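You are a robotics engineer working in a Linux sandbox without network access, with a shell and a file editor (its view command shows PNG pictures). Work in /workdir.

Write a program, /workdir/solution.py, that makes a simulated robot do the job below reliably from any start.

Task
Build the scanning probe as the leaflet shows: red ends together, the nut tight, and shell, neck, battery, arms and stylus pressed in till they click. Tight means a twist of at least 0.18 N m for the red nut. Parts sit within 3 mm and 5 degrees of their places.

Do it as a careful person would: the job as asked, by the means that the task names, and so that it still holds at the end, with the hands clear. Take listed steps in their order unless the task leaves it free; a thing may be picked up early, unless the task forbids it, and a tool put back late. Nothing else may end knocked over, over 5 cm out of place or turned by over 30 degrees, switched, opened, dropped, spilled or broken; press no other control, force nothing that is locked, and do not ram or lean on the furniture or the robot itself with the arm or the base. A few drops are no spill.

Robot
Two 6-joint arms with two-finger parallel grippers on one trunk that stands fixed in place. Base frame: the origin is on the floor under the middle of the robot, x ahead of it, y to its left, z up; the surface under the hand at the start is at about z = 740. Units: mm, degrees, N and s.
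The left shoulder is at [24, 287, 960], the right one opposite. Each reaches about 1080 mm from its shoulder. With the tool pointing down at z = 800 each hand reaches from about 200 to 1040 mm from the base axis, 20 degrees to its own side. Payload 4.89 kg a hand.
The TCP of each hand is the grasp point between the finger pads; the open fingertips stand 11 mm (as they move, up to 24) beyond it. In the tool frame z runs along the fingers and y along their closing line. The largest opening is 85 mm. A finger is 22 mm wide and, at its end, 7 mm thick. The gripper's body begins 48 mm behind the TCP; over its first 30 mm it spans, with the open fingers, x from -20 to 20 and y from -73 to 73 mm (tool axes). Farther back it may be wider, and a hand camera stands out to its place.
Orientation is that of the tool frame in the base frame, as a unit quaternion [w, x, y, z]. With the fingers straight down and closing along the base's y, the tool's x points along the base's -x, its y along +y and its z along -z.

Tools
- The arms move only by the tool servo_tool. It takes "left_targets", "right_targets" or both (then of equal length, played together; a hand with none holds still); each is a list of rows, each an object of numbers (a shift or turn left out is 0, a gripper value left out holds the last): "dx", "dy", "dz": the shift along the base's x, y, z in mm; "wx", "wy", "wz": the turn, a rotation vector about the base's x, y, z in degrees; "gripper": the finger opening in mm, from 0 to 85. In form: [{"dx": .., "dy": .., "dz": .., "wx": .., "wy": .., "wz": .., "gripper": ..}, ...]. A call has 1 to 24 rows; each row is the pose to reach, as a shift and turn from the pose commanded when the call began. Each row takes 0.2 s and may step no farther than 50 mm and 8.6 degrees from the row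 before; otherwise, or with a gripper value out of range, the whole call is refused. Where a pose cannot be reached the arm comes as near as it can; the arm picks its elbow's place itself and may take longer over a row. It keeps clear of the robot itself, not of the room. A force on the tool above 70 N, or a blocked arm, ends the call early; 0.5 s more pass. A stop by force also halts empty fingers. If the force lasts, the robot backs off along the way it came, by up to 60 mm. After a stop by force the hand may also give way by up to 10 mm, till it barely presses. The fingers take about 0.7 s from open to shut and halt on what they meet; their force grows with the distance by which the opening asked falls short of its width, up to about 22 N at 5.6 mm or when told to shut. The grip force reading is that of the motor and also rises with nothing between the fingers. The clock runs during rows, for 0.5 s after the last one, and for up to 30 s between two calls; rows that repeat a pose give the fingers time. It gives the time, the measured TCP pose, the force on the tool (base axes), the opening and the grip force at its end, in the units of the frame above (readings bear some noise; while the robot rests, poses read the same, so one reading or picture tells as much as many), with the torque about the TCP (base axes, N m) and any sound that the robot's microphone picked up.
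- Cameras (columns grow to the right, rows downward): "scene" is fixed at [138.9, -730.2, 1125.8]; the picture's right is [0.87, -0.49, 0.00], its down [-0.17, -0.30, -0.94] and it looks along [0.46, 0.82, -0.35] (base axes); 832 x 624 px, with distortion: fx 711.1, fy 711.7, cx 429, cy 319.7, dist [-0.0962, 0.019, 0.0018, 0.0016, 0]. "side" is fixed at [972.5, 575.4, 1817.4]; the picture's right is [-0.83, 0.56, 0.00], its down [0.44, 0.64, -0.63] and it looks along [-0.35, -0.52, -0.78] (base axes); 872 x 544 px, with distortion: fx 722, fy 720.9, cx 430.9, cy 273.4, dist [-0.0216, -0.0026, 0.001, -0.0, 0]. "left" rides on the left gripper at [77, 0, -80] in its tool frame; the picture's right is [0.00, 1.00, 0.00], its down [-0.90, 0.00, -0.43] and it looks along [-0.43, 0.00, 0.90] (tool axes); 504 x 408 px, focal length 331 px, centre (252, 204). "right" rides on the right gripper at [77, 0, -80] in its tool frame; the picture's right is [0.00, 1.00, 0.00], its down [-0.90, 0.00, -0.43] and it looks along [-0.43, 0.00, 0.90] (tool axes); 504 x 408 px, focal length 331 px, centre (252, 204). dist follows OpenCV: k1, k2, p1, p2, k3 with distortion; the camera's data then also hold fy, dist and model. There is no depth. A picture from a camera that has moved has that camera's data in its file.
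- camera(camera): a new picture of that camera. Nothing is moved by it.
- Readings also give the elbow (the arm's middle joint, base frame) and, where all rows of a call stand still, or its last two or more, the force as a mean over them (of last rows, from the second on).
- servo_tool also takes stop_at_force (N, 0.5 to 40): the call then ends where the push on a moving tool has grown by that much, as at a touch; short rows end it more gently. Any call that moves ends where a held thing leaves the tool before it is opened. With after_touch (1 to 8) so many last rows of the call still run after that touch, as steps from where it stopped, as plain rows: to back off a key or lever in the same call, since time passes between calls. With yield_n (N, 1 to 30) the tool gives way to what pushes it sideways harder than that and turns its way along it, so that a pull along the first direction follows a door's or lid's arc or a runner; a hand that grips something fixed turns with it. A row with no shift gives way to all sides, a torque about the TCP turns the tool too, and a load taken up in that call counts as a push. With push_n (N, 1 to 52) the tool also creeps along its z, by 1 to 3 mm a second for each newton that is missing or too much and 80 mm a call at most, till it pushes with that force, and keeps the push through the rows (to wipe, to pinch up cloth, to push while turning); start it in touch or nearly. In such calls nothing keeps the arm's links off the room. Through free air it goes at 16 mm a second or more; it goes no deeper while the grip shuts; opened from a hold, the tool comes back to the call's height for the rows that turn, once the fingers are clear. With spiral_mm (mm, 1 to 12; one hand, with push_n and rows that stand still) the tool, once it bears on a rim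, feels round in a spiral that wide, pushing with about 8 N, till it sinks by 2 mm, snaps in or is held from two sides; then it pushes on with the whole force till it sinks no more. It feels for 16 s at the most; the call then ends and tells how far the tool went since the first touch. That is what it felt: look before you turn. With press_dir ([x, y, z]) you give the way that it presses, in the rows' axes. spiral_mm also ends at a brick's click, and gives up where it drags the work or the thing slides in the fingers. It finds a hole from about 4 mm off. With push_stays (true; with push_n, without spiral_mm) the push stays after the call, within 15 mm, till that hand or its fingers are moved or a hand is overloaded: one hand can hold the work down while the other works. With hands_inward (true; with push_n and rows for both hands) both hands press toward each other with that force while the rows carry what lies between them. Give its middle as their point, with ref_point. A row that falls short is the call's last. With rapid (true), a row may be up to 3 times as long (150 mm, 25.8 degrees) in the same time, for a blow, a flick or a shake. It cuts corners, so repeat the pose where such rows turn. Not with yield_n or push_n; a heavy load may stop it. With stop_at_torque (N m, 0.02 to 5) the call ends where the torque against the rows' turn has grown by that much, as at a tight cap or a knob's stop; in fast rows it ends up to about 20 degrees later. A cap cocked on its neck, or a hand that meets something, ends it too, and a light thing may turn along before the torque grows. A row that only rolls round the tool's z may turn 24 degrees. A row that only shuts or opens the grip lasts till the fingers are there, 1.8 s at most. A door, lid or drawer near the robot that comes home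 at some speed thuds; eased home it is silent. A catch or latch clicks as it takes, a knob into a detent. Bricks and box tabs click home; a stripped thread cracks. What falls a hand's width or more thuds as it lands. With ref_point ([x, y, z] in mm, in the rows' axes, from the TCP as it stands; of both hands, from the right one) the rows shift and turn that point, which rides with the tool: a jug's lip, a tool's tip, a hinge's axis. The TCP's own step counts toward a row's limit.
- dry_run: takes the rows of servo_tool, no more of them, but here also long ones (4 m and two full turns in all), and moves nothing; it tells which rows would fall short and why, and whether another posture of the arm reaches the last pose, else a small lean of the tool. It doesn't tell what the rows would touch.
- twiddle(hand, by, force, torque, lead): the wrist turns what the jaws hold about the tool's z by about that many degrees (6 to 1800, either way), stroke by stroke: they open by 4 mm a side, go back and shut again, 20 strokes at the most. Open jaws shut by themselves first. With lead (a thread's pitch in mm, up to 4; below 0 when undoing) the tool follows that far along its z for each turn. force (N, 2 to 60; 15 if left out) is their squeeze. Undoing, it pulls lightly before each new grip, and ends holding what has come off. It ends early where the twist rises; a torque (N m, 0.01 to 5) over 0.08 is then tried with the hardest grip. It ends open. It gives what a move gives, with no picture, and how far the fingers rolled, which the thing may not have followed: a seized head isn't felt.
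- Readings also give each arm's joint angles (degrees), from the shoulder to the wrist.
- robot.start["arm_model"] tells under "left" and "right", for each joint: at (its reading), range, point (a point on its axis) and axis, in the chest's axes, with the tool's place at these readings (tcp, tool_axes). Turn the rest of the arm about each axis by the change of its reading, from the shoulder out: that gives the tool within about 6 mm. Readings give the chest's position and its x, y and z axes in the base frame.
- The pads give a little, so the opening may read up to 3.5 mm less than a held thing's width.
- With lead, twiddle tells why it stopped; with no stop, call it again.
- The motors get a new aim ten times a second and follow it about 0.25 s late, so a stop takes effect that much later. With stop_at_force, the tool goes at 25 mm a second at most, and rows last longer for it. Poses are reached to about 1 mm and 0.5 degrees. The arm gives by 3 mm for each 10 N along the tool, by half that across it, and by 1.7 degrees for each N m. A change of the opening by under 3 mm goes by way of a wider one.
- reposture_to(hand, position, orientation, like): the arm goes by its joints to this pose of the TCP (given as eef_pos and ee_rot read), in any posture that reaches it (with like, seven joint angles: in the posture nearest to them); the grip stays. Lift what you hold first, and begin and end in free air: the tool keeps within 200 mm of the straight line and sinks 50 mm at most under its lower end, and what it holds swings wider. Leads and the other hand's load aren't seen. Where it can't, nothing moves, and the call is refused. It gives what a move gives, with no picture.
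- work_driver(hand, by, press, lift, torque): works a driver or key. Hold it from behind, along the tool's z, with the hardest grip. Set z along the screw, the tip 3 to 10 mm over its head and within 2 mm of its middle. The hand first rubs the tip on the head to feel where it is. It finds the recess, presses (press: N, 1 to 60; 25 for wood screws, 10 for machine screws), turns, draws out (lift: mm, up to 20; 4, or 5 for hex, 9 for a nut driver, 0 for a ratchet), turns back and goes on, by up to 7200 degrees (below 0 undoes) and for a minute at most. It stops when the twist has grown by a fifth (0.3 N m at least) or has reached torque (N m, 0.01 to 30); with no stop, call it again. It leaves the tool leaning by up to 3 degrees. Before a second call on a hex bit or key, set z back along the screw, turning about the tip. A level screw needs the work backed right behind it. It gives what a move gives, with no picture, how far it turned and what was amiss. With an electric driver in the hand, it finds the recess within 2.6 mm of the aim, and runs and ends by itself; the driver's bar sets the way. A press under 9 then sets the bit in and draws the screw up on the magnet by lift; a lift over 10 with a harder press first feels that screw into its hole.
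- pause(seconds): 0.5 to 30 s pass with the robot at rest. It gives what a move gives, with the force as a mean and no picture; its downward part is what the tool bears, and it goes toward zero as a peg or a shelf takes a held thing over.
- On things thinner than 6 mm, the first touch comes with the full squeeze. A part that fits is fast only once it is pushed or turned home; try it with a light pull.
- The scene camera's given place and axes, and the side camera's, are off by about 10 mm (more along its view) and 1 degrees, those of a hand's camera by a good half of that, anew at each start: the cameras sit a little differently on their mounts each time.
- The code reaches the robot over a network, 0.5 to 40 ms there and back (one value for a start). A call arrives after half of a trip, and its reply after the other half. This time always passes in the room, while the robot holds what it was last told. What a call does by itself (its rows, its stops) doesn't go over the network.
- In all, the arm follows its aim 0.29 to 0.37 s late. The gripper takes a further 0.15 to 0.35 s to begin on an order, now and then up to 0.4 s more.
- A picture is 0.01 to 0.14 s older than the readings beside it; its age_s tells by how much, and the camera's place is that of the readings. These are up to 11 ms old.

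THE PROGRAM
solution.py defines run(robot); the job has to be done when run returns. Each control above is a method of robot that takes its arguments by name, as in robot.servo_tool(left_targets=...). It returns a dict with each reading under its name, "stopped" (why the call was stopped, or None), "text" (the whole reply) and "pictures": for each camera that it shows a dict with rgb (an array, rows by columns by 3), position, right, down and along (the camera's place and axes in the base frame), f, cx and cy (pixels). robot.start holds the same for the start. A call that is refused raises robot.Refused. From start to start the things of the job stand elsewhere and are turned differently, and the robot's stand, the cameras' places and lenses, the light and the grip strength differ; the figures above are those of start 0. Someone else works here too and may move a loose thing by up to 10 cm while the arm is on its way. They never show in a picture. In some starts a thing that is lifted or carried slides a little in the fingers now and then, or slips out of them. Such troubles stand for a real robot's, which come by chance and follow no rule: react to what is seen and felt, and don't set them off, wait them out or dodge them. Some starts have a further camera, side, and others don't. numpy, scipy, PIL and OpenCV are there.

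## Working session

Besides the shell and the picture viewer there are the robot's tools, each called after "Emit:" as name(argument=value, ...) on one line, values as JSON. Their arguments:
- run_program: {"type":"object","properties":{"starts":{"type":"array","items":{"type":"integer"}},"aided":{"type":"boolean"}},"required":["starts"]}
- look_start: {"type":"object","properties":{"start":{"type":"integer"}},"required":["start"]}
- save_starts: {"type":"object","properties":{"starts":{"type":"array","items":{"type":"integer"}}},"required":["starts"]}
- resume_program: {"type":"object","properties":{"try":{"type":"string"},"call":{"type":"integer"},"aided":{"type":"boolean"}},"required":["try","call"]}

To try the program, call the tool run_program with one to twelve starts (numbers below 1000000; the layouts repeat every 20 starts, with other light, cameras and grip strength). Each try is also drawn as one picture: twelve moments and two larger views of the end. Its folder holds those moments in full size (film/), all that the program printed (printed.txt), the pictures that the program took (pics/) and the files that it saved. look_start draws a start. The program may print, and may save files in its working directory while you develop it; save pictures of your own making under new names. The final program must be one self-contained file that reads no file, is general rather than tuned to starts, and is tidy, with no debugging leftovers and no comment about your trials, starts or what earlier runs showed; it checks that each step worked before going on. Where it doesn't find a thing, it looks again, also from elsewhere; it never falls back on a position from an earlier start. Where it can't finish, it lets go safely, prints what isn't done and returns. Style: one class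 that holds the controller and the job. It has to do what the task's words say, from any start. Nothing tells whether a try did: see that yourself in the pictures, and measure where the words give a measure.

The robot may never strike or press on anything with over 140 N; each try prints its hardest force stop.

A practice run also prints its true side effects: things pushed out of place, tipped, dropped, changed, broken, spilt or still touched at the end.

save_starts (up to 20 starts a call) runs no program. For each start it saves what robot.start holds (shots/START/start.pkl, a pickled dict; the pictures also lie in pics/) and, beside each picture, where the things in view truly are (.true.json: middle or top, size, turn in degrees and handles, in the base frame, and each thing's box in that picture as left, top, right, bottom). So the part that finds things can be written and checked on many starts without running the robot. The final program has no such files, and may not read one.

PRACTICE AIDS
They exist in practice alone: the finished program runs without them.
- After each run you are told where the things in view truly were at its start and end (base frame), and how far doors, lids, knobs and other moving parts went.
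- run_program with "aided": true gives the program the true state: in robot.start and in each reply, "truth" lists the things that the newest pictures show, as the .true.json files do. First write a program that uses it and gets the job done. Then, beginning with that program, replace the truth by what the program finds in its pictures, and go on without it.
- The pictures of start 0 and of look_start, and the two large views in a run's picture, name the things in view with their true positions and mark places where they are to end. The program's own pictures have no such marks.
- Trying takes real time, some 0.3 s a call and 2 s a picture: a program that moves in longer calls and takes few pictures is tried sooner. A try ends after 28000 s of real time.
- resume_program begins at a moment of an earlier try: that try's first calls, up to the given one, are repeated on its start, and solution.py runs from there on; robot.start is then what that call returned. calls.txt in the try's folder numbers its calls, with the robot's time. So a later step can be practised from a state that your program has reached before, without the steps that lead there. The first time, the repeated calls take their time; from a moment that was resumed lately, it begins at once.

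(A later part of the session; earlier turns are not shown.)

```bash
cd /workdir; awk '/DROP/{f=1} f' runs/013_start131/log.txt | grep -E "DROP|OK |FAIL|TRUTH|search|rescue b|rescue [a-z]* (left|right)|refind|! glide|! take|< take" | sed 's/ \+/ /g' | cut -c1-130
```

```text
 106.4 DROP laser height 96
 113.2 TRUTH laser module [640. -24. 751.] -30.0 tilt 90
 113.2 LOOK 16 left
 113.2 search laser 0.10 [645. -12.2 740. ] y-0.0 up [ 0. -0. 1.]
 113.2 search laser 0.59 [632.5 -38.4 750.9] y152.1 up [-0. 1. 0.]
 113.2 search laser 0.27 [638.7 -27.2 770.3] y0.0 up [ 0. 0. -1.]
 113.2 rescue laser left 312.9 [632.5 -38.4 750.9] y152.1 up [-0. 1. 0.] -> [-0. -0. 1.]
 120.6 LOOK 17 left
 120.6 refind 17 laser 0.65 [631.4 -39.6 750.9] y150.3 d [ 0.4 0. -1.6] [-0. -1.8 0. ]
 127.8 < take True
 152.8 TRUTH laser module [490. -91. 755.] 68.0 tilt 0
 152.8 LOOK 18 right
 152.8 refind 18 laser 0.83 [489. -90.7 740. ] y22.1 d [-1.1 -0.3 -0. ] [-0. 0. 0.]
 159.5 < take True
 170.1 OK laser
 170.1 LOOK 19 right
 177.1 LOOK 20 left
 177.1 refind 20 camera 0.81 [551.1 100.5 740. ] y14.0 d [ 0.6 -0.3 0. ] [ 0. 0. -0.5]
 183.9 < take True
 189.2 DROP camera height 87
 196.0 TRUTH camera module [589. 108. 755.] -96.0 tilt 0
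 196.0 LOOK 21 left
 196.0 search camera 0.53 [589.7 107.2 740. ] y-6.7 up [-0. -0. 1.]
 196.0 search camera 0.64 [575.2 109. 755. ] y82.3 up [-0. 1. -0.]
 196.0 search camera 0.58 [589.1 107.4 770.4] y-6.7 up [ 0. 0. -1.]
 196.0 rescue camera right 295.5 [575.2 109. 755. ] y82.3 up [-0. 1. -0.] -> [-0. 0. 1.]
 208.0 LOOK 22 right
 208.0 refind 22 camera 0.14 [575.4 108.2 755. ] y85.1 d [-0.7 -0. 0.3] [0. 2.8 0. ]
 216.3 LOOK 23 right
 216.3 search camera 0.61 [589.3 107.8 740. ] y-8.0 up [-0. -0. 1.]
 216.3 search camera 0.66 [574.6 108.5 755. ] y86.4 up [ 0. 1. -0.]
 216.3 search camera 0.61 [588.8 108.1 770.4] y-6.5 up [ 0. -0. -1.]
 216.3 rescue camera right 290.4 [574.6 108.5 755. ] y86.4 up [ 0. 1. -0.] -> [0. 0. 1.]
 226.3 LOOK 24 right
 226.3 refind 24 camera 0.11 [575.2 109.2 755. ] y83.3 d [ 0.7 -0. 0.5] [ 0. -3.1 0. ]
 234.6 LOOK 25 right
 234.6 search camera 0.49 [589.1 107.3 740. ] y-11.7 up [-0. -0. 1.]
 234.6 search camera 0.63 [574.3 108.6 755. ] y86.3 up [ 0. 1. -0.]
 234.6 search camera 0.60 [588.5 107.8 770.4] y-5.4 up [ 0. 0. -1.]
 234.6 rescue camera right 290.4 [574.3 108.6 755. ] y86.3 up [ 0. 1. -0.] -> [0. 0. 1.]
 244.5 LOOK 26 right
 244.5 refind 26 camera 0.16 [575.2 108.9 755. ] y84.1 d [ 0.4 -0. 0.9] [ 0. -2.2 0. ]
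 252.8 LOOK 27 right
 252.8 search camera 0.62 [589.2 107.8 740. ] y-6.7 up [-0. 0. 1.]
 252.8 search camera 0.67 [574.6 109.6 755. ] y82.6 up [ 0. 1. -0.]
 252.8 search camera 0.58 [588.7 108. 770.4] y-6.8 up [ 0. 0. -1.]
 252.8 rescue camera right 295.5 [574.6 109.6 755. ] y82.6 up [ 0. 1. -0.] -> [0. 0. 1.]
 262.7 LOOK 28 right
 262.7 refind 28 camera 0.12 [582.5 109.3 755. ] y80.2 d [ 0.7 -0. 7.9] [ 0. -2.4 0. ]
 271.0 LOOK 29 right
 271.0 search camera 0.49 [589.2 107.8 740. ] y-12.2 up [-0. -0. 1.]
 271.0 search camera 0.62 [574.6 109.6 755. ] y84.4 up [ 0. 1. -0.]
 271.0 search camera 0.62 [588.5 107.8 770.4] y-6.6 up [ 0. 0. -1.]
 271.0 rescue camera right 250.5 [588.5 107.8 770.4] y-6.6 up [ 0. 0. -1.] -> [1. 0. 0.]
 280.8 LOOK 30 right
 280.8 refind 30 camera 0.50 [590.9 107.5 770.4] y-6.4 d [2.4 0.1 0. ] [-0. 0. -0.3]
 289.0 < take True
 305.6 FAIL camera ^^^^^
 314.5 TRUTH camera module [370. 120. 755.] 144.0 tilt 90
 314.5 LOOK 31 left
 314.5 refind 31 board 0.68 [540.8 251.1 744. ] y-89.9 d [ 0.1 0.5 -0. ] [0. 0. 0.1]
 321.0 < take True
 327.2 DROP board height 43
 334.3 TRUTH circuit board [428. 124. 742.] 72.0 tilt 90
 334.3 LOOK 32 left
 334.3 search board 0.30 [433.1 135.3 740. ] y68.5 up [ 0. -0. 1.]
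 334.3 search board 0.62 [432.1 139.7 742.2] y18.6 up [-1. 0. -0.]
 334.3 rescue board right 245.3 [432.1 139.7 742.2] y18.6 up [-1. 0. -0.] -> [ 0. 1. -0.]
 348.3 LOOK 33 right
 348.3 refind 33 board 0.56 [432.2 139.5 742.2] y44.8 d [0. 0.1 0.2] [0.2 0. 0. ]
 354.4 < take True
 368.5 rescue board left 314.0 [458.3 188.9 756.9] y-56.2 up [ 0. 1. -0.] -> [0. 0. 1.]
 380.7 TRUTH circuit board [445. 179. 757.] -56.0 tilt 90
 380.7 LOOK 34 left
 380.7 refind 34 board 0.71 [460.6 188.3 756.9] y-56.3 d [ 1.7 0. -1.6] [-0. -0.2 0. ]
 387.4 < take True
 406.8 TRUTH circuit board [461. 180. 755.] -76.0 tilt 180
 406.8 LOOK 35 left
 406.8 refind 35 board 0.80 [461.9 179.2 740. ] y-75.8 d [ 1.2 1.7 -0. ] [0. 0. 0.3]
 414.1 < take True
 417.9 FAIL board "/workdir/dev/logged.py", line 15, in follow
 421.7 LOOK 36 left
 421.7 refind 36 battery 0.90 [635.5 73.3 740. ] y-72.4 d [ 0.1 -0.1 0. ] [ 0. -0. -0.3]
 428.9 < take True
 436.2 DROP battery height 73
 443.2 TRUTH grey battery [491. 110. 753.] 169.0 tilt 180
 443.2 LOOK 37 left
 443.2 search battery 0.43 [491. 110.2 740. ] y168.1 up [-0. -0. 1.]
 443.2 search battery 0.31 [496. 124.4 757.5] y-9.7 up [0. 1. 0.]
 443.2 search battery 0.21 [507.8 99.4 764.4] y-93.0 up [-1. 0. -0.]
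 443.2 search battery 0.57 [491.1 109.7 766.9] y168.3 up [-0. 0. -1.]
 443.2 rescue battery left 248.4 [491.1 109.7 766.9] y168.3 up [-0. 0. -1.] -> [-0. 1. 0.]
 452.2 LOOK 38 left
 452.2 refind 38 battery 0.58 [491. 108.5 766.9] y169.1 d [-0.2 -1.3 -0. ] [ 0. 0. -0.8]
 459.5 < take True
 477.2 rescue battery left 309.5 [442.7 274.3 757.5] y-71.7 up [-0. 1. 0.] -> [-0. -0. 1.]
 482.4 TRUTH grey battery [430. 269. 757.] -71.0 tilt 90
 482.4 LOOK 39 left
 482.4 refind 39 battery 0.80 [443.8 273.4 757.5] y-71.1 d [ 1.2 0. -0.8] [-0. 0.6 0. ]
 490.1 < take True
 511.4 TRUTH grey battery [430. 285. 753.] -72.0 tilt 0
 511.4 LOOK 40 left
 511.4 refind 40 battery 0.84 [430.5 283.8 740. ] y-72.0 d [1.3 0.1 0. ] [ 0. -0. -0.4]
 518.2 < take True
 530.6 OK battery
 530.6 LOOK 41 left
 539.1 LOOK 42 right
 539.1 refind 42 nut 0.87 [735.3 -4.6 740. ] y30.0 d [-0.2 -0.1 0. ] [ 0. -0. -0.]
 545.5 < take True
 552.6 FAIL nut line 12, in job
 568.8 TRUTH red nut [682. 0. 748.] 11.0 tilt 0
 568.8 LOOK 43 right
 568.8 refind 43 neck 0.66 [ 384.6 -177.3 740. ] y-28.3 d [-1.2 -0.9 -0. ] [ 0. -0. -3.7]
 576.5 < take True
 585.1 DROP neck height 148
 591.5 TRUTH scanner neck [ 281. -105. 754.] -127.0 tilt 90
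 591.5 LOOK 44 right
 591.5 search neck 0.38 [ 290.7 -112.3 740. ] y53.7 up [ 0. -0. 1.]
 591.5 search neck 0.61 [ 322. -135.8 754.4] y-127.0 up [0. 1. 0.]
 591.5 rescue neck right 313.5 [ 322. -135.8 754.4] y-127.0 up [0. 1. 0.] -> [ 0. -0. 1.]
 596.2 LOOK 45 right
 596.2 refind 45 neck 0.74 [ 321.5 -136.6 754.4] y-127.2 d [ 0.9 0. -0.1] [-0. -0.2 0. ]
 603.6 < take True
 620.9 TRUTH scanner neck [ 354. -135. 790.] -67.0 tilt 0
 620.9 LOOK 46 right
 620.9 refind 46 neck 0.73 [ 353.6 -135. 740. ] y22.9 d [-1.3 0.6 -0. ] [-0. -0. -0.1]
 629.1 < take True
 639.6 OK neck
 639.6 LOOK 47 right
 644.0 LOOK 48 right
 644.0 refind 48 arm 0.48 [ 697.1 -104.9 763.4] y-0.1 d [-0.3 -0.1 0. ] [-0. -0. -0.1]
 651.4 < take True
 659.8 DROP arm height 70
 666.7 FAIL arm ^^^^^^^^^^^^^^^^^^^^^^^^^^^^^^^^^^^^^^^^^^^^^^^^
 670.4 TRUTH target arm [607. 114. 749.] -50.0 tilt 90
 670.4 LOOK 49 right
 670.4 refind 49 stylus 0.76 [ 573.9 -285.6 764.2] y0.1 d [-0.1 0.2 0. ] [ 0. 0. -0.1]
 676.5 < take True
 679.9 FAIL stylus -d*70))
 698.0 TRUTH probe stylus [ 430. -269. 748.] -90.0 tilt 90
 698.0 LOOK 50 left
 698.0 refind 50 hub 0.68 [555.8 15.7 740. ] y0.3 d [ 0.9 -0.4 0. ] [ 0. -0. 0.1]
 705.4 < take True
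 712.9 DROP hub height 98
 719.7 TRUTH target hub [583. -6. 751.] -90.0 tilt 180
 719.7 LOOK 51 left
 719.7 search hub 0.62 [583.1 -6.8 740. ] y-1.2 up [0. 0. 1.]
 719.7 search hub 0.34 [578.3 14.8 762.9] y-0.5 up [0. 1. 0.]
 729.5 LOOK 52 right
 729.5 refind 52 hub 0.87 [583. -6.5 740. ] y-0.2 d [-0.1 0.3 0. ] [ 0. -0. 1.]
 736.9 < take True
 747.9 OK hub
 747.9 TRUTH target hub [581. 1. 751.] -70.0 tilt 180
 747.9 LOOK 53 right
 754.9 LOOK 54 left
 754.9 refind 54 shell 0.67 [659.6 305.8 740. ] y29.9 d [0.6 0.2 0. ] [-0. -0. -0.]
 762.9 < take True
 772.4 DROP shell height 134
 779.0 TRUTH scanner shell [644. 125. 765.] 15.0 tilt 0
 779.0 TRUTH target arm [516. 220. 749.] 98.0 tilt 90
 779.0 LOOK 55 left
 779.0 search shell 0.48 [637.4 122.9 740. ] y14.7 up [-0. 0. 1.]
 779.0 search shell 0.40 [631.4 146.1 767.7] y12.3 up [ 0. 1. -0.]
 779.0 search shell 0.27 [645.2 97.5 767.7] y18.1 up [-0. -1. 0.]
 779.0 search shell 0.06 [697.8 135.1 809.8] y-101.8 up [ 1. 0. -0.]
 779.0 search shell 0.42 [634.8 120.5 791.5] y14.8 up [-0. -0. -1.]
 786.9 LOOK 56 left
 786.9 refind 56 shell 0.66 [636.8 122.8 740. ] y14.8 d [-0.6 -0. -0. ] [0. 0. 0.]
 796.8 < take True
 808.3 OK shell
 808.3 TRUTH scanner shell [703. 90. 765.] -25.0 tilt 0
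 808.3 LOOK 57 left
```

```bash
cd /workdir; ls dev dev/src runs | head -100; wc -l dev/src/*
```

```text
dev:
__pycache__
dims.pkl
eng.py
ex2.py
exlib.py
exp1.py
fit2.py
fit3.py
fit4.py
fit5.py
fitdims.py
k0.pkl
logged.py
mk.sh
mont.py
mont2.py
probe.py
show.py
src
src_v1
sub.py
t_find.py
t_grip.py
t_noise.py
t_seat.py
t_site.py
truth.py
vis.py
wrapper.py

dev/src:
a_head.py
b_see.py
c_class.py
d_move.py
e_job.py
f_run.py

runs:
002_start0
003_start0
004_start0
005_start0
006_start0
007_start0
008_start0
009_start0
010_start101
010_start102
010_start103
010_start104
010_start105
010_start106
010_start107
010_start108
010_start109
010_start110
010_start111
010_start112
011_start120
011_start121
011_start122
011_start123
012_start124
012_start125
012_start126
012_start127
013_start130
013_start131
013_start132
013_start133
  257 dev/src/a_head.py
  334 dev/src/b_see.py
   33 dev/src/c_class.py
  142 dev/src/d_move.py
  495 dev/src/e_job.py
    2 dev/src/f_run.py
 1263 total
```

```bash
cd /workdir/dev/src; cat a_head.py c_class.py b_see.py
```

```text
"""Builds the scanning probe of the leaflet, working from the two hand cameras and from touch.

Poses are 4 x 4 matrices in the base frame (mm, degrees). A part is modelled as a few convex
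solids. It is found by matching the colours of that model and measured by matching its edges.
"""
import re
from types import SimpleNamespace as Record

import cv2
import numpy as np
from numpy.linalg import inv, norm
from scipy.spatial import cKDTree
from scipy.spatial.transform import Rotation

TABLE = 740.0
SIDE = {"left": 1, "right": -1}
UP = np.array([0.0, 0.0, 1.0])
LYING, ON_SIDE, UPSIDE_DOWN = (0, 90, 0), (90, 0, 0), (180, 0, 0)
STIFFNESS = 2.5  # N for each mm that the hand is held back from its aim
BARE, TAKEN, PLAIN, DARK, RED, BLUE, GREEN, YELLOW, ANY = range(1, 10)
SURE, LIKELY = 0.42, 0.25  # a search ends at the first score and fails under the second
STATIONS = (480, 330), (700, 330), (700, 110), (480, 110)  # whence each hand looks over its side of the table
CHART_CORNER, CHART_CELL, CHART_SHAPE = np.array([150.0, -700.0]), 2.5, (560, 400)

# How far a fit may shift and turn a pose, along and about x, y and z.
ON_TABLE = (5, 5, 0.05, 0.02, 0.02, 5)
UNTURNED = (5, 5, 0.05, 0.02, 0.02, 0.02)
UNTOUCHED = (1, 1, 0.05, 0.02, 0.02, 0.15)
IN_FINGERS = (0.8, 0.2, 0.6, 0.2, 1.0, 0.5)
IN_SOCKET = (0.6, 0.6, 0.6, 1, 1, 1.5)
ON_PEG = (0.6, 0.6, 0.2, 0.02, 0.02, 1.5)


def pose(at=(0, 0, 0), spin=(0, 0, 0)):
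    matrix = np.eye(4)
    matrix[:3, :3] = Rotation.from_rotvec(np.array(spin, float), degrees=True).as_matrix()
    matrix[:3, 3] = at
    return matrix


def turned(yaw, at=(0, 0, 0)):
    return pose(at, (0, 0, yaw))


def pointing(at, yaw, lean=0):
    """A tool pose with the fingers down; a lean below 0 tips the hand toward its camera's side."""
    return turned(yaw, at) @ pose(spin=(0, 180 + lean, 0))


def posed(stance):
    """The tool pose for a place, a lean about two level axes and a yaw."""
    return turned(stance[5], stance[:3]) @ pose(spin=(*stance[3:5], 0)) @ pose(spin=(0, 180, 0))


def shifted(matrix, by):
    return pose(by) @ matrix


def at_level(matrix, level):
    return shifted(matrix, UP * (level - matrix[2, 3]))


def moved(matrix, points):
    return np.asarray(points) @ matrix[:3, :3].T + matrix[:3, 3]


def about(point, spin):
    """The motion that turns things round this point."""
    return pose(point, spin) @ pose(-np.asarray(point))


def spin_of(matrix):
    return Rotation.from_matrix(matrix[:3, :3]).as_rotvec(degrees=True)


def yaw_of(matrix):
    return np.degrees(np.arctan2(matrix[1, 0], matrix[0, 0]))


def apart(first, second):
    """The distance and the angle between two poses."""
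    return norm(first[:3, 3] - second[:3, 3]), norm(spin_of(inv(first) @ second))


def wrapped(angle):
    return (angle + 180) % 360 - 180


def unit(vectors):
    return vectors / np.maximum(norm(vectors, axis=-1, keepdims=True), 1e-12)


def ramp(values, zero, one):
    return np.clip((values - zero) / (one - zero), 0, 1)


def grid(xs, ys):
    return np.stack(np.meshgrid(xs, ys, indexing="ij"), -1).reshape(-1, 2)


def finger_reach(width):
    """How far the fingertips stand beyond the TCP at this opening."""
    return 24 - 57 * (1 - np.sqrt(1 - (width / 114 - 0.1) ** 2))


def rectangle(length, width, corner=0.0):
    x, y, cut = length / 2, width / 2, max(corner, 0.01)
    half = np.array([(x, y - cut), (x - cut, y), (cut - x, y), (-x, y - cut)])
    return np.r_[half, -half]


def circle(radius):
    angles = np.radians(np.arange(0, 360, 15))
    return np.c_[np.cos(angles), np.sin(angles)] * radius * 1.005


def loft(sections, at=(0, 0, 0), spin=(0, 0, 0), top=PLAIN, side=ANY, creases=()):
    """A convex solid through (outline, height) sections; the edges of crease sections always show."""
    frame = pose(at, spin)
    rings = moved(frame, [np.c_[outline, np.full(len(outline), z)] for outline, z in sections])
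    following = np.roll(rings, -1, 1)
    walls = unit(np.cross(following[1:] - rings[:-1], rings[1:] - following[:-1]))
    lid = np.broadcast_to(frame[:3, 2], rings[:1].shape)
    faces = np.r_[-lid, walls, lid]
    edges = np.stack([np.r_[rings, rings[:-1]], np.r_[following, rings[1:]],
                      np.r_[faces[:-1], walls], np.r_[faces[1:], np.roll(walls, 1, 1)]], 2)
    creased = np.zeros(edges.shape[:2], bool)
    creased[list(creases)] = True
    corners = rings.reshape(-1, 3)
    normals = np.r_[walls.reshape(-1, 3), -lid[0, :1], lid[0, :1]]
    return Record(corners=corners, edges=edges.reshape(-1, 4, 3), creased=creased.ravel(), normals=normals,
                  levels=(corners @ normals.T).max(0), top=top, side=side)


def bevelled(outline, low, high, bevel, foot, **looks):
    sections = [(outline(0), low + foot), (outline(0), high - bevel)]
    return loft([(outline(foot), low)] * (foot > 0) + sections + [(outline(bevel), high)] * (bevel > 0), **looks)


def box(length, width, low, high, bevel=0.0, foot=0.0, corner=0.0, **looks):
    return bevelled(lambda inset: rectangle(length - 2 * inset, width - 2 * inset, corner - inset),
                    low, high, bevel, foot, **looks)


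def rod(radius, low, high, bevel=0.0, foot=0.0, **looks):
    return bevelled(lambda inset: circle(radius - inset), low, high, bevel, foot, **looks)


def decal(outline, height, **looks):
    return loft([(outline, height), (outline, height + 0.02)], **looks)


def fingers(opening):
    """The fingers and their links at this opening, in the tool frame."""
    half, tip = opening / 2, finger_reach(opening)
    return [box(thick, out - half, -80, tip - back, at=(0, side * (out + half) / 2, 0)) for side in (1, -1)
            for thick, out, back in ((24, half + 9, 0), (29, half + 17, 18), (32, half + 40, 36), (40, 85, 52))]


def underside(opening):
    """Points all over what a hand, with its camera, turns toward the table."""
    solids = fingers(opening) + [box(90, 90, -100, -78), box(80, 56, -100, -58, at=(65, 0, 0))]
    points = []
    for solid in solids:
        low, high = solid.corners.min(0), solid.corners.max(0)
        spots = grid(*(np.linspace(low[axis], high[axis], int(high[axis] - low[axis]) // 7 + 2) for axis in (0, 1)))
        points.append(np.c_[spots, np.full(len(spots), high[2])])
    return np.concatenate(points)


def from_above(tips, width, yaws=(0,)):
    """Grasps with the fingertips this high over the part's underside."""
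    return [Record(pose=pointing((0, 0, tips + finger_reach(width)), yaw), width=width) for yaw in yaws]


def from_behind(x, depth, width):
    """A leaning grasp on a lying rod, with the fingers' lower corner at x and this far under the axis."""
    return [Record(pose=pointing((x, 0, -depth), 0, -30) @ pose((-11, 0, -finger_reach(width))), width=width)]


def kind(solids, grasps, seats, depth, sides=1, clear=None, clicks=False, cue=None, rests=((0, 0, 0),),
         stand=(), way_in=-UP, peek=0, falls=()):
    """A kind of part: it looks alike from so many sides, meets its socket's rim depth short of its seat,
    is free of everything at clear, waits at rests (on a stand, if any) and can topple by the turns in falls."""
    return Record(solids=solids, grasps=grasps, seats=seats, depth=depth, sides=sides, clear=clear or depth,
                  clicks=clicks, cue=cue, rests=[pose(rest) for rest in rests], stand=list(stand),
                  way_in=np.array(way_in, float), peek=peek, falls=list(falls))


# Offsets at which a socket is tried, the nearest first.
FEELERS = [(radius * np.cos(angle), radius * np.sin(angle)) for radius, count in ((0, 1), (1, 6), (2, 9))
           for angle in np.linspace(0, 2 * np.pi, count, endpoint=False)]
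PITCH, THREAD = 1.25, 6.5  # the nut's pitch, and how far over its seat it meets the thread
NECK_X, HUB_Z = -32.3, 123.6
HALF_HUB, ARM_Z = 22.9, HUB_Z + 11
KINDS = {
    "camera": kind(
        [box(30, 30, 0, 28.8, 1.4, 1.4, 1.4), rod(9, 28.8, 30.4, top=BLUE, side=BLUE)],
        from_above(12, 30), [pose((42.1, 0, 21.2))], 7, sides=4, cue=BLUE, falls=[ON_SIDE, UPSIDE_DOWN]),
    "board": kind(
        [box(4.1, 33.8, 0, 32, 0.6, 0.6, 0.6, top=GREEN, side=GREEN), box(4.5, 14, 13.8, 26, top=ANY)],
        from_above(13, 4, [90]), [pose((0, 0, 21.2))], 9, sides=2, cue=GREEN, rests=[(0, 0, 4)],
        stand=[box(39.7, 47.9, -4, 0.9), box(11.2, 41.4, 0.9, 9.7, side=PLAIN)], falls=[LYING]),
    "shell": kind(
        [box(139.6, 55.4, 0, 43.9, 2.1),
         box(34.5, 34.5, 43.9, 51.5, at=(-32.5, 0, 0), creases=[1]),
         decal(rectangle(29.6, 29.6), 51.3, at=(-32.5, 0, 0)),
         box(55, 40.7, 43.9, 49.8, at=(35, 0, 0), top=ANY, creases=[1]),
         decal(rectangle(51, 35.7), 49.6, at=(35, 0, 0)),
         box(17.4, 24.1, 9, 33.2, 0.9, 0.9, 0.9, at=(76.5, 0, 0), top=RED, side=RED),
         decal(circle(3.6), 85.2, at=(0, 0, 21.2), spin=LYING)],
        from_above(15, 56, [0, 180]), [pose((0, 0, 16))], 5.3, clear=38, clicks=True, peek=70,
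        falls=[ON_SIDE, (-90, 0, 0), (0, -90, 0), UPSIDE_DOWN]),
    "stylus": kind(
        [rod(3, -9.6, 0, 0.8, spin=LYING),
         loft([(circle(2.8), -44), (circle(8.1), -37.6), (circle(8.1), -10.3), (circle(7.5), -9.6)], spin=LYING),
         rod(1.6, -76, -44, spin=LYING, top=ANY),
         rod(2.8, -78.7, -73.2, 1.5, 1.5, spin=LYING, top=RED, side=RED)],
        from_behind(-26.6, 4.5, 16), [turned(180, (75.6, 0, 37.2))], 9.6, clicks=True, rests=[(30, 0, 24.2)],
        stand=[box(31, 39, -24.2, -20, at=(-24, 0, 0))], way_in=(1, 0, 0)),
    "arm": kind(
        [rod(3.9, -11.4, 0, 0.6, spin=LYING),
         loft([(circle(6.7), -23.1), (circle(8.9), -13.1), (circle(8.4), -11.4)], spin=LYING, top=DARK, side=DARK),
         rod(6.7, -70.9, -23.1, spin=LYING, top=DARK, side=DARK),
         rod(8.7, -91.1, -70.9, 0.7, 0.7, spin=LYING, top=ANY)]
        + [rod(4.6, 8, 8.9, at=(-82, 0, 0), spin=(roll, 0, 0), top=ANY) for roll in (0, 90, 180, 270)],
        from_behind(-52.7, 13, 14),
        [turned(yaw, (NECK_X, 0, ARM_Z)) @ pose((11.4 - HALF_HUB, 0, 0)) for yaw in (270, 0, 90, 180)],
        11.4, clicks=True, rests=[(46, 50.3 * place, 23.4) for place in (1.5, 0.5, -0.5, -1.5)],
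        stand=[box(49, 50, -23.4, -19, at=(-46, 0, 0))], way_in=(1, 0, 0)),
    "nut": kind(
        [rod(13.5, 5.5, 16.8, 1, 1, top=RED, side=RED), decal(circle(4.2), 16.8, top=DARK),
         rod(8.4, 0, 5.5, 0, 0.9, top=ANY)],
        from_above(4, 27), [pose((NECK_X, 0, HUB_Z + 22))], 14.4, sides=12, cue=RED,
        falls=[ON_SIDE, (48, 0, 0), UPSIDE_DOWN]),
    "laser": kind(
        [rod(10.8, 0, 27.8, 0, 1.7, top=YELLOW, side=ANY), rod(10.7, 27.8, 30.3, top=RED, side=RED)],
        from_above(12, 22), [pose((-43, 0, 21.2))], 7, sides=12, cue=RED, falls=[ON_SIDE, UPSIDE_DOWN]),
    "base": kind(
        [box(140.2, 56.2, 0, 16.4, 0.8, 4.2, 3.4, top=ANY), box(131.1, 47.1, 16.4, 21.4, 1.5),
         rod(14.6, 21.4, 28.1, 0.6, at=(-43, 0, 0)), decal(circle(11.5), 27.9, at=(-43, 0, 0)),
         box(10.8, 41, 21.4, 30.3, creases=[1]), decal(rectangle(6.6, 36.3), 30.3),
         box(37, 37, 21.4, 28, at=(42.1, 0, 0)), decal(rectangle(32.6, 32.6), 27.8, at=(42.1, 0, 0))],
        from_above(3, 56, [0, 180]), [pose()], 0),
    "hub": kind(
        [box(45.6, 45.6, 0, 22.2, creases=[1]), decal(rectangle(11.7, 11.7), 22.2, top=DARK)]
        + [decal(circle(4.3), HALF_HUB, at=(0, 0, 10.9), spin=spin_of(turned(yaw) @ pose(spin=LYING)))
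           for yaw in (0, 90, 180, 270)],
        from_above(5, 46), [pose((NECK_X, 0, HUB_Z))], 20, sides=4, clear=38, falls=[ON_SIDE]),
    "battery": kind(
        [box(47.9, 34.1, 0, 26.9, 2.3, 1.8, 3.1), box(48.7, 34.9, 18.8, 21.4, corner=3.1, top=ANY)],
        from_above(10, 34), [pose((35, 0, 59.5))], 6, sides=2, clicks=True, falls=[ON_SIDE, LYING, UPSIDE_DOWN]),
    "neck": kind(
        [box(28.1, 28.1, 0, 10.8, 1.9, 1.9, 1.9, top=DARK, side=DARK), rod(14.3, 10.8, 64.7, 1.6, top=ANY, side=DARK),
         box(10.9, 10.9, 64.7, 84, 1, 0, 1, top=ANY), rod(3.8, 84, 100.5, 0.7)],
        from_above(66.5, 11), [pose((NECK_X, 0, 59.5))], 7.5, sides=4, clicks=True, cue=DARK, falls=[ON_SIDE]),
}
class ProbeBuilder:
    """The controller and the job."""

    def __init__(self, robot):
        self.robot, self.state = robot, robot.start
        self.mount = {hand: inv(self.tool(hand)) @ self.camera_pose(robot.start["pictures"][hand]) for hand in SIDE}
        self.mount_error = {hand: pose() for hand in SIDE}
        self.tint, self.sounds = {}, []
        self.loose, self.built, self.stands = [], [], []
        self.held, self.steadying = dict.fromkeys(SIDE), set()
        self.aim = {hand: self.tool(hand) for hand in SIDE}
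        self.fixtures, self.open_table = np.zeros(CHART_SHAPE, np.float32), np.ones(CHART_SHAPE)

    # ---- Readings ----

    def order(self, control, **arguments):
        """Calls one of the robot's controls; tells why it stopped early, if it did."""
        self.state = getattr(self.robot, control)(**arguments)
        self.sounds += re.findall(r"\w+", " ".join(re.findall(r"heard: (.*)", self.state["text"])))
        return self.state["stopped"]

    def tool(self, hand):
        w, x, y, z = self.state[hand + "_ee_rot"]
        return pose(self.state[hand + "_eef_pos"], Rotation.from_quat((x, y, z, w)).as_rotvec(degrees=True))

    def opening(self, hand):
        return self.state[hand + "_width"]

    def snaps(self):
        return self.sounds.count("snap")

    def force(self, hand):
        return np.array(self.state.get(hand + "_mean force") or self.state[hand + "_ft_force"], float)
    # ---- Pictures ----

    def look(self, hand):
        return self.view_of(hand, self.robot.camera(camera=hand)["pictures"][hand])

    @staticmethod
    def camera_pose(picture):
        matrix = pose(picture["position"])
        left, _, right = np.linalg.svd(np.c_[picture["right"], picture["down"], picture["along"]])
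        matrix[:3, :3] = left @ right
        return matrix

    def view_of(self, hand, picture):
        camera = self.camera_pose(picture)
        tool = camera @ inv(self.mount[hand])
        return Record(hand=hand, camera=camera, tool=tool, focal=picture["f"], colours=None,
                      centre=np.array([picture["cx"], picture["cy"]]) - 0.5,
                      sharp=cv2.GaussianBlur(picture["rgb"].astype(np.float32), (0, 0), 0.6),
                      fingers=Record(pose=tool, solids=fingers(self.opening(hand))))

    def eye(self, view):
        return view.camera @ self.mount_error[view.hand]

    def project(self, view, points):
        seen = moved(inv(self.eye(view)), points)
        return seen[..., :2] / np.maximum(seen[..., 2:], 5) * view.focal + view.centre

    @staticmethod
    def tones(view):
        """Brightness, blueness and greenness of each pixel, as logarithms."""
        mix = np.float32([[1 / 3, 1 / 3, 1 / 3], [-1, 0, 1], [-0.5, 1, -0.5]])
        return np.log(view.sharp + 6) @ mix.T

    def learn_tint(self, hand, views):
        """Notes the table's colour as this hand's camera shows it."""
< truncated lines 326-387 >
...spots, yaws):
        """The best of these places and turns for bodies that are given round the origin, with its score."""
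        maps, best = self.colours(view), Record(score=0.0, spot=spots[0], yaw=yaws[0], view=view)
        middle = np.r_[spots.mean(0), level]
        shifts = self.project(view, np.c_[spots, np.full(len(spots), level)]) - self.project(view, middle)
        for yaw in yaws:
            probes = self.probes(view, self.placed(bodies, turned(yaw, np.r_[middle[:2], TABLE])), middle)
            shares = [self.sample(maps, shifts[:, None] + pixels, colour).mean(1) for colour, pixels in probes.items()]
            scores = np.prod(shares, 0) ** (2 / max(len(shares), 2))
            if scores.max() > best.score:
                best = Record(score=scores.max(), spot=spots[scores.argmax()], yaw=yaw, view=view)
        return best

    def promise(self, view, bodies):
        """Rates each pixel as the bodies' middle: in a patch of about their size, with their colours nearby."""
        maps, outline = self.colours(view), np.float32(self.outline(bodies)[:, :2])
        scale = view.focal / (view.camera[2, 3] - TABLE)
        size = scale * np.sqrt(cv2.contourArea(cv2.convexHull(outline)))
        upright, cue = self.upright(bodies[0]), bodies[0].kind.cue
        thing = maps[cue if cue and upright else TAKEN]
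        inner, outer = (cv2.blur(cv2.blur(thing, span), span)
                        for span in ((int(0.7 * size) | 1,) * 2, (int(1.8 * size) | 1,) * 2))
        rating = (inner - outer) * (maps[ANY] > 0.5)
        window = (int(2.4 * scale * norm(outline, axis=1).max()),) * 2
        for colour in {solid.side for body in bodies for solid in body.solids if upright} & {RED, BLUE, GREEN}:
            rating *= cv2.blur(np.float32(maps[colour] > 0.5), window) > 1e-6
        return rating

    def search(self, views, bodies, taken):
        """The likeliest pose, clear of the taken bodies, for bodies that are given round the origin."""
        outline, sides = self.outline(bodies), self.sides(bodies[0])
        radius, level = norm(outline[:, :2], axis=1).max(), TABLE + 0.7 * outline[:, 2].max()
        step = max(15.0, 600 / radius) if sides < 12 else 0
        yaws = np.linspace(0, 360 / sides, int(np.ceil(360 / sides / step)) if step else 1, endpoint=False)
        pitch = np.clip(radius / 12, 3, 6)
        spots = grid(np.arange(200, 1080, pitch), np.arange(-650, 650, pitch))
        spots = spots[~self.covered(taken, spots, 8) & (self.charted(self.open_table, spots) > 0)]
        patches = []
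        for view in views:
            pixels = self.project(view, np.c_[spots, np.full(len(spots), level)])
            rating = self.sample(self.promise(view, bodies), pixels)
            while rating.max() > 0.03:
                distance = norm(spots - spots[rating.argmax()], axis=1)
                patches.append((rating.max(), view, spots[distance < 12 + 0.4 * radius]))
                rating[distance < 12 + 0.8 * radius] = 0
        patches.sort(key=lambda patch: -patch[0])
        best, near, rough = Record(score=0.0, bodies=[]), grid(np.arange(-6, 7, 1.5), np.arange(-6, 7, 1.5)), []
        while patches and best.score < SURE:
            rough += [self.sweep(view, bodies, level, seeds, yaws) for _, view, seeds in patches[:24]]
            rough.sort(key=lambda match: -match.score)
            for match in rough[:4]:
                for flip in (0, 180) if sides == 1 else (0,):
                    turns = match.yaw + flip + np.linspace(-0.6, 0.6, 7 if step else 1) * step
                    fine = self.sweep(match.view, bodies, level, match.spot + near, turns)
                    found = self.placed(bodies, turned(fine.yaw, np.r_[fine.spot, TABLE]))
                    edges = self.fit([match.view], found, ON_TABLE if step else UNTURNED, others=taken, reaches=(4, 2))
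                    if fine.score * edges > best.score:
                        best = Record(score=fine.score * edges, bodies=found, view=match.view)
            patches, rough = patches[24:], rough[4:]
        return best

    def refind(self, view, bodies, others, span):
        """Moves the bodies, as one, to where the picture shows them within span; returns how well it does."""
        sides, here = self.sides(bodies[0]), pose((*bodies[0].pose[:2, 3], TABLE))
        slack, level = ON_TABLE if sides < 12 else UNTURNED, 0.3 * TABLE + 0.7 * self.outline(bodies)[:, 2].max()
        centred, steps = self.placed(bodies, inv(here)), np.arange(-span, span + 1, max(1.5, span / 16))
        near = self.sweep(view, centred, level, here[:2, 3] + grid(steps, steps), np.arange(-8, 9, 4) * (sides < 12))
        turns = range(0, 90, 10) if (bodies[0].name, sides) == ("neck", 4) else (0,)
        motions = [turned(near.yaw + turn, (*near.spot, TABLE)) @ inv(here) for turn in turns]
        return self.fit_best(view, bodies, motions, slack, others, favour=1) * np.sqrt(near.score)

    @staticmethod
    def body(name, at, on_stand=False):
        return Record(name=name, kind=KINDS[name], solids=KINDS[name].solids, pose=at,
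                      stand=KINDS[name].stand if on_stand else [], astray=False, haunts=[])

    @staticmethod
    def upright(body):
        return body.pose[2, 2] > 0.9

    @staticmethod
    def sides(body):
        """From how many sides the body looks alike as it lies."""
        return body.kind.sides if abs(body.pose[2, 2]) > 0.9 else 1

    @staticmethod
    def resting(body, turn):
        """The pose in which the body, turned like this, rests with its middle over the origin."""
        corners = moved(turn, np.concatenate([solid.corners for solid in body.solids]))
        return shifted(turn, -(corners.min(0) + np.ptp(corners, axis=0) * (0.5, 0.5, 0)))

    @staticmethod
    def placed(bodies, motion):
        return [Record(**{**vars(body), "pose": motion @ body.pose}) for body in bodies]

    @staticmethod
    def outline(bodies):
        """Points along all edges of the bodies and their stands."""
        points = [np.zeros((0, 3))]
        for body in bodies:
            ends = np.concatenate([solid.edges[:, :2] for solid in body.solids + body.stand])
            long = ends[norm(ends[:, 1] - ends[:, 0], axis=1) > 10]
            between = np.linspace(long[:, 0], long[:, 1], 12).reshape(-1, 3)
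            points.append(moved(body.pose, np.r_[ends[::3, 0], between]))
        return np.concatenate(points)

    def covered(self, bodies, spots, margin):
        """Which of the spots on the table lie under one of the bodies."""
        under = np.zeros(len(spots), bool)
        for body in bodies:
            hull = cv2.convexHull(np.float32(self.outline([body])[:, :2]))
            low, high = hull.min((0, 1)) - margin, hull.max((0, 1)) + margin
            for index in np.flatnonzero(((spots > low) & (spots < high)).all(1)):
                under[index] |= cv2.pointPolygonTest(hull, tuple(map(float, spots[index])), True) > -margin
        return under

    # ---- Measuring things by their edges ----

    def hidden(self, body, points, eye, inset):
        """Which of the points the body hides from the eye, with its solids shrunk by inset."""
        points, eye = moved(inv(body.pose), points), moved(inv(body.pose), eye)
        rays, hides = unit(points - eye), np.zeros(len(points), bool)
        for solid in body.solids + getattr(body, "stand", []):
            middle = solid.corners.mean(0)
            near = ~hides & (norm(np.cross(rays, middle - eye), axis=1) < norm(solid.corners - middle, axis=1).max() - inset)
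            here = points[near] @ solid.normals.T - solid.levels + inset
            there = solid.normals @ eye - solid.levels + inset
            cross = here / np.where(np.abs(here - there) < 1e-9, 1e-9, here - there)
            enter = np.where(here > 0, np.where(there > 0, 2, cross), 0).max(1)
            hides[near] = enter < np.where((there > 0) & (here <= 0), cross, 1).min(1)
        return hides

    def trace(self, view, body, others):
        """Points, three pixels apart, on the body's edges that the picture should show."""
        eye = self.eye(view)[:3, 3]
        edges = np.concatenate([solid.edges for solid in body.solids])
        facing = np.einsum("efk,ek->ef", edges[:, 2:], moved(inv(body.pose), eye) - edges[:, 0]) > 0
        creased = np.concatenate([solid.creased for solid in body.solids])
        ends = edges[(facing[:, 0] != facing[:, 1]) | (creased & facing[:, 0]), :2]
        runs = np.diff(self.project(view, moved(body.pose, ends)), axis=1)[:, 0]
        lengths = np.minimum(norm(runs, axis=1), 600)
        stations = np.arange(1.5, lengths.sum(), 3)
        edge = np.searchsorted(np.cumsum(lengths), stations)
        back = ((np.cumsum(lengths)[edge] - stations) / lengths[edge])[:, None]
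        points = ends[edge, 0] * back + ends[edge, 1] * (1 - back)
        world = moved(body.pose, points)
        pixels = self.project(view, world)
        seen = ((pixels > 4) & (pixels < 2 * view.centre - 4)).all(1)
        for other in [view.fingers] + others + [body]:
            seen[seen] = ~self.hidden(other, world[seen], eye, 0.25 if other is body else -0.7)
        return Record(view=view, body=body, points=points[seen], pixels=pixels[seen], along=unit(runs[edge[seen]]))

    @staticmethod
    def snap(trace, reach):
        """Finds, across each traced point, the nearest strong edge within reach pixels."""
        trace.across = trace.along[:, ::-1] * (-1, 1)
        offsets = np.arange(-reach - 1, reach + 1.01, 0.25)
        line = trace.pixels[:, None] + offsets[:, None] * trace.across[:, None]
        profile = np.mean([cv2.remap(trace.view.sharp, np.float32(line + aside * trace.along[:, None]), None,
                                     cv2.INTER_CUBIC, borderMode=cv2.BORDER_REPLICATE) for aside in (-1, 0, 1)], 0)
        slope, offsets = norm(profile[:, 4:] - profile[:, :-4], axis=2), offsets[3:-3]
        before, here, after = slope[:, :-2], slope[:, 1:-1], slope[:, 2:]
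        merit = ((here >= before) & (here > after)) * here * np.exp(-(1.06 * offsets / reach) ** 2)
        peak = np.arange(len(merit)), merit.argmax(1)
        bend = np.minimum(before[peak] - 2 * here[peak] + after[peak], -1e-6)
        trace.offset = offsets[peak[1]] + 0.25 * np.clip(0.5 * (before[peak] - after[peak]) / bend, -1, 1)
        contrast = here[peak] / np.sqrt(np.maximum(profile.mean((1, 2)), 25) / 100)
        trace.weight = ramp(contrast, 4, 16) * (merit[peak] > 0)
        trace.found = trace.pixels + trace.offset[:, None] * trace.across
        return trace

    def measure(self, views, bodies, others, reach):
        traces = [self.trace(view, body, [other for other in bodies + others if other is not body])
                  for view in views for body in bodies]
        return [self.snap(trace, reach) for trace in traces if len(trace.points)]

    def residuals(self, trace, frame):
        """How far the found edges lie off the model, and how that grows as the body or the camera moves."""
        eye, world = self.eye(trace.view), moved(trace.body.pose, trace.points)
        seen = moved(inv(eye), world)
        slant = (seen[:, :2] / seen[:, 2:] * trace.across).sum(1)
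        by_seen = np.c_[trace.across, -slant] * trace.view.focal / seen[:, 2:]
        by_frame = by_seen @ eye[:3, :3].T @ frame[:3, :3]
        by_body = np.c_[by_frame, np.radians(np.cross(moved(inv(frame), world), by_frame))]
        by_camera = np.c_[-by_seen, np.radians(np.cross(by_seen, seen))]
        return ((self.project(trace.view, world) - trace.found) * trace.across).sum(1), by_body, by_camera

    @staticmethod
    def trust(trace, errors, scale):
        weights = trace.weight / (1 + (errors / scale) ** 2) ** 2
        return weights / (1 + weights.sum() / 150)

    def fit(self, views, bodies, slack=ON_TABLE, frame=None, others=(), reaches=(6, 3, 2)):
        """Moves the bodies, as one, onto their edges; returns the share of those that the pictures bear out."""
        frame = pose(bodies[0].pose[:3, 3]) if frame is None else frame
        starts, change, prior = [body.pose for body in bodies], np.zeros(6), np.array(slack, float) ** -2
        for reach in reaches:
            traces = self.measure(views, bodies, list(others), reach)
            for scale in (reach / 2, reach / 3, reach / 4):
                curvature, slope = np.diag(prior), prior * change
                for trace in traces:
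                    errors, growth, _ = self.residuals(trace, frame)
                    weighted = growth.T * self.trust(trace, errors, scale)
                    curvature, slope = curvature + weighted @ growth, slope + weighted @ errors
                change = change - np.linalg.solve(curvature, slope)
                for body, start in zip(bodies, starts):
                    body.pose = frame @ pose(change[:3], change[3:]) @ inv(frame) @ start
        hits = sum(((trace.weight > 0.3) & (np.abs(self.residuals(trace, frame)[0]) < 0.8)).sum() for trace in traces)
        return hits / (sum(len(trace.points) for trace in traces) + 10)

    def fit_best(self, view, bodies, motions, slack, others=(), frame=None, favour=1.15):
        """Fits the bodies from where they are, which is favoured, and after each motion; keeps the best fit."""
        tries = [self.placed(bodies, motion) for motion in [pose()] + motions]
        shares = [self.fit([view], found, slack, frame, others) for found in tries]
        best = np.argmax([favour * shares[0]] + shares[1:])
        if shares[best] > LIKELY:
            for body, found in zip(bodies, tries[best]):
                body.pose = found.pose
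        return shares[best]

    def adjust_mount(self, hand, traces):
        """Finds the camera's true place on the hand, and those of the traced bodies, from all traces together."""
        bodies = list({id(trace.body): trace.body for trace in traces}.values())
        columns = {id(body): 6 + 6 * index + np.arange(6) for index, body in enumerate(bodies)}
        prior = np.r_[(5, 5, 8, 1, 1, 1), np.tile(ON_TABLE, len(bodies))] ** -2.0
        for scale in (30, 10, 3, 1, 0.6, 0.6):
            curvature, slope = np.diag(prior), np.zeros(len(prior))
            for trace in traces:
                errors, by_body, by_camera = self.residuals(trace, pose(trace.body.pose[:3, 3]))
                growth, index = np.c_[by_camera, by_body], np.r_[:6, columns[id(trace.body)]]
                weighted = growth.T * self.trust(trace, errors, scale)
                curvature[np.ix_(index, index)] += weighted @ growth
                slope[index] += weighted @ errors
            change = -np.linalg.solve(curvature, slope)
            self.mount_error[hand] = self.mount_error[hand] @ pose(change[:3], change[3:6])
            for body in bodies:
                shift, spin = change[columns[id(body)]].reshape(2, 3)
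                body.pose = pose(body.pose[:3, 3] + shift * (1, 1, 0), spin * UP) @ pose(-body.pose[:3, 3]) @ body.pose
```

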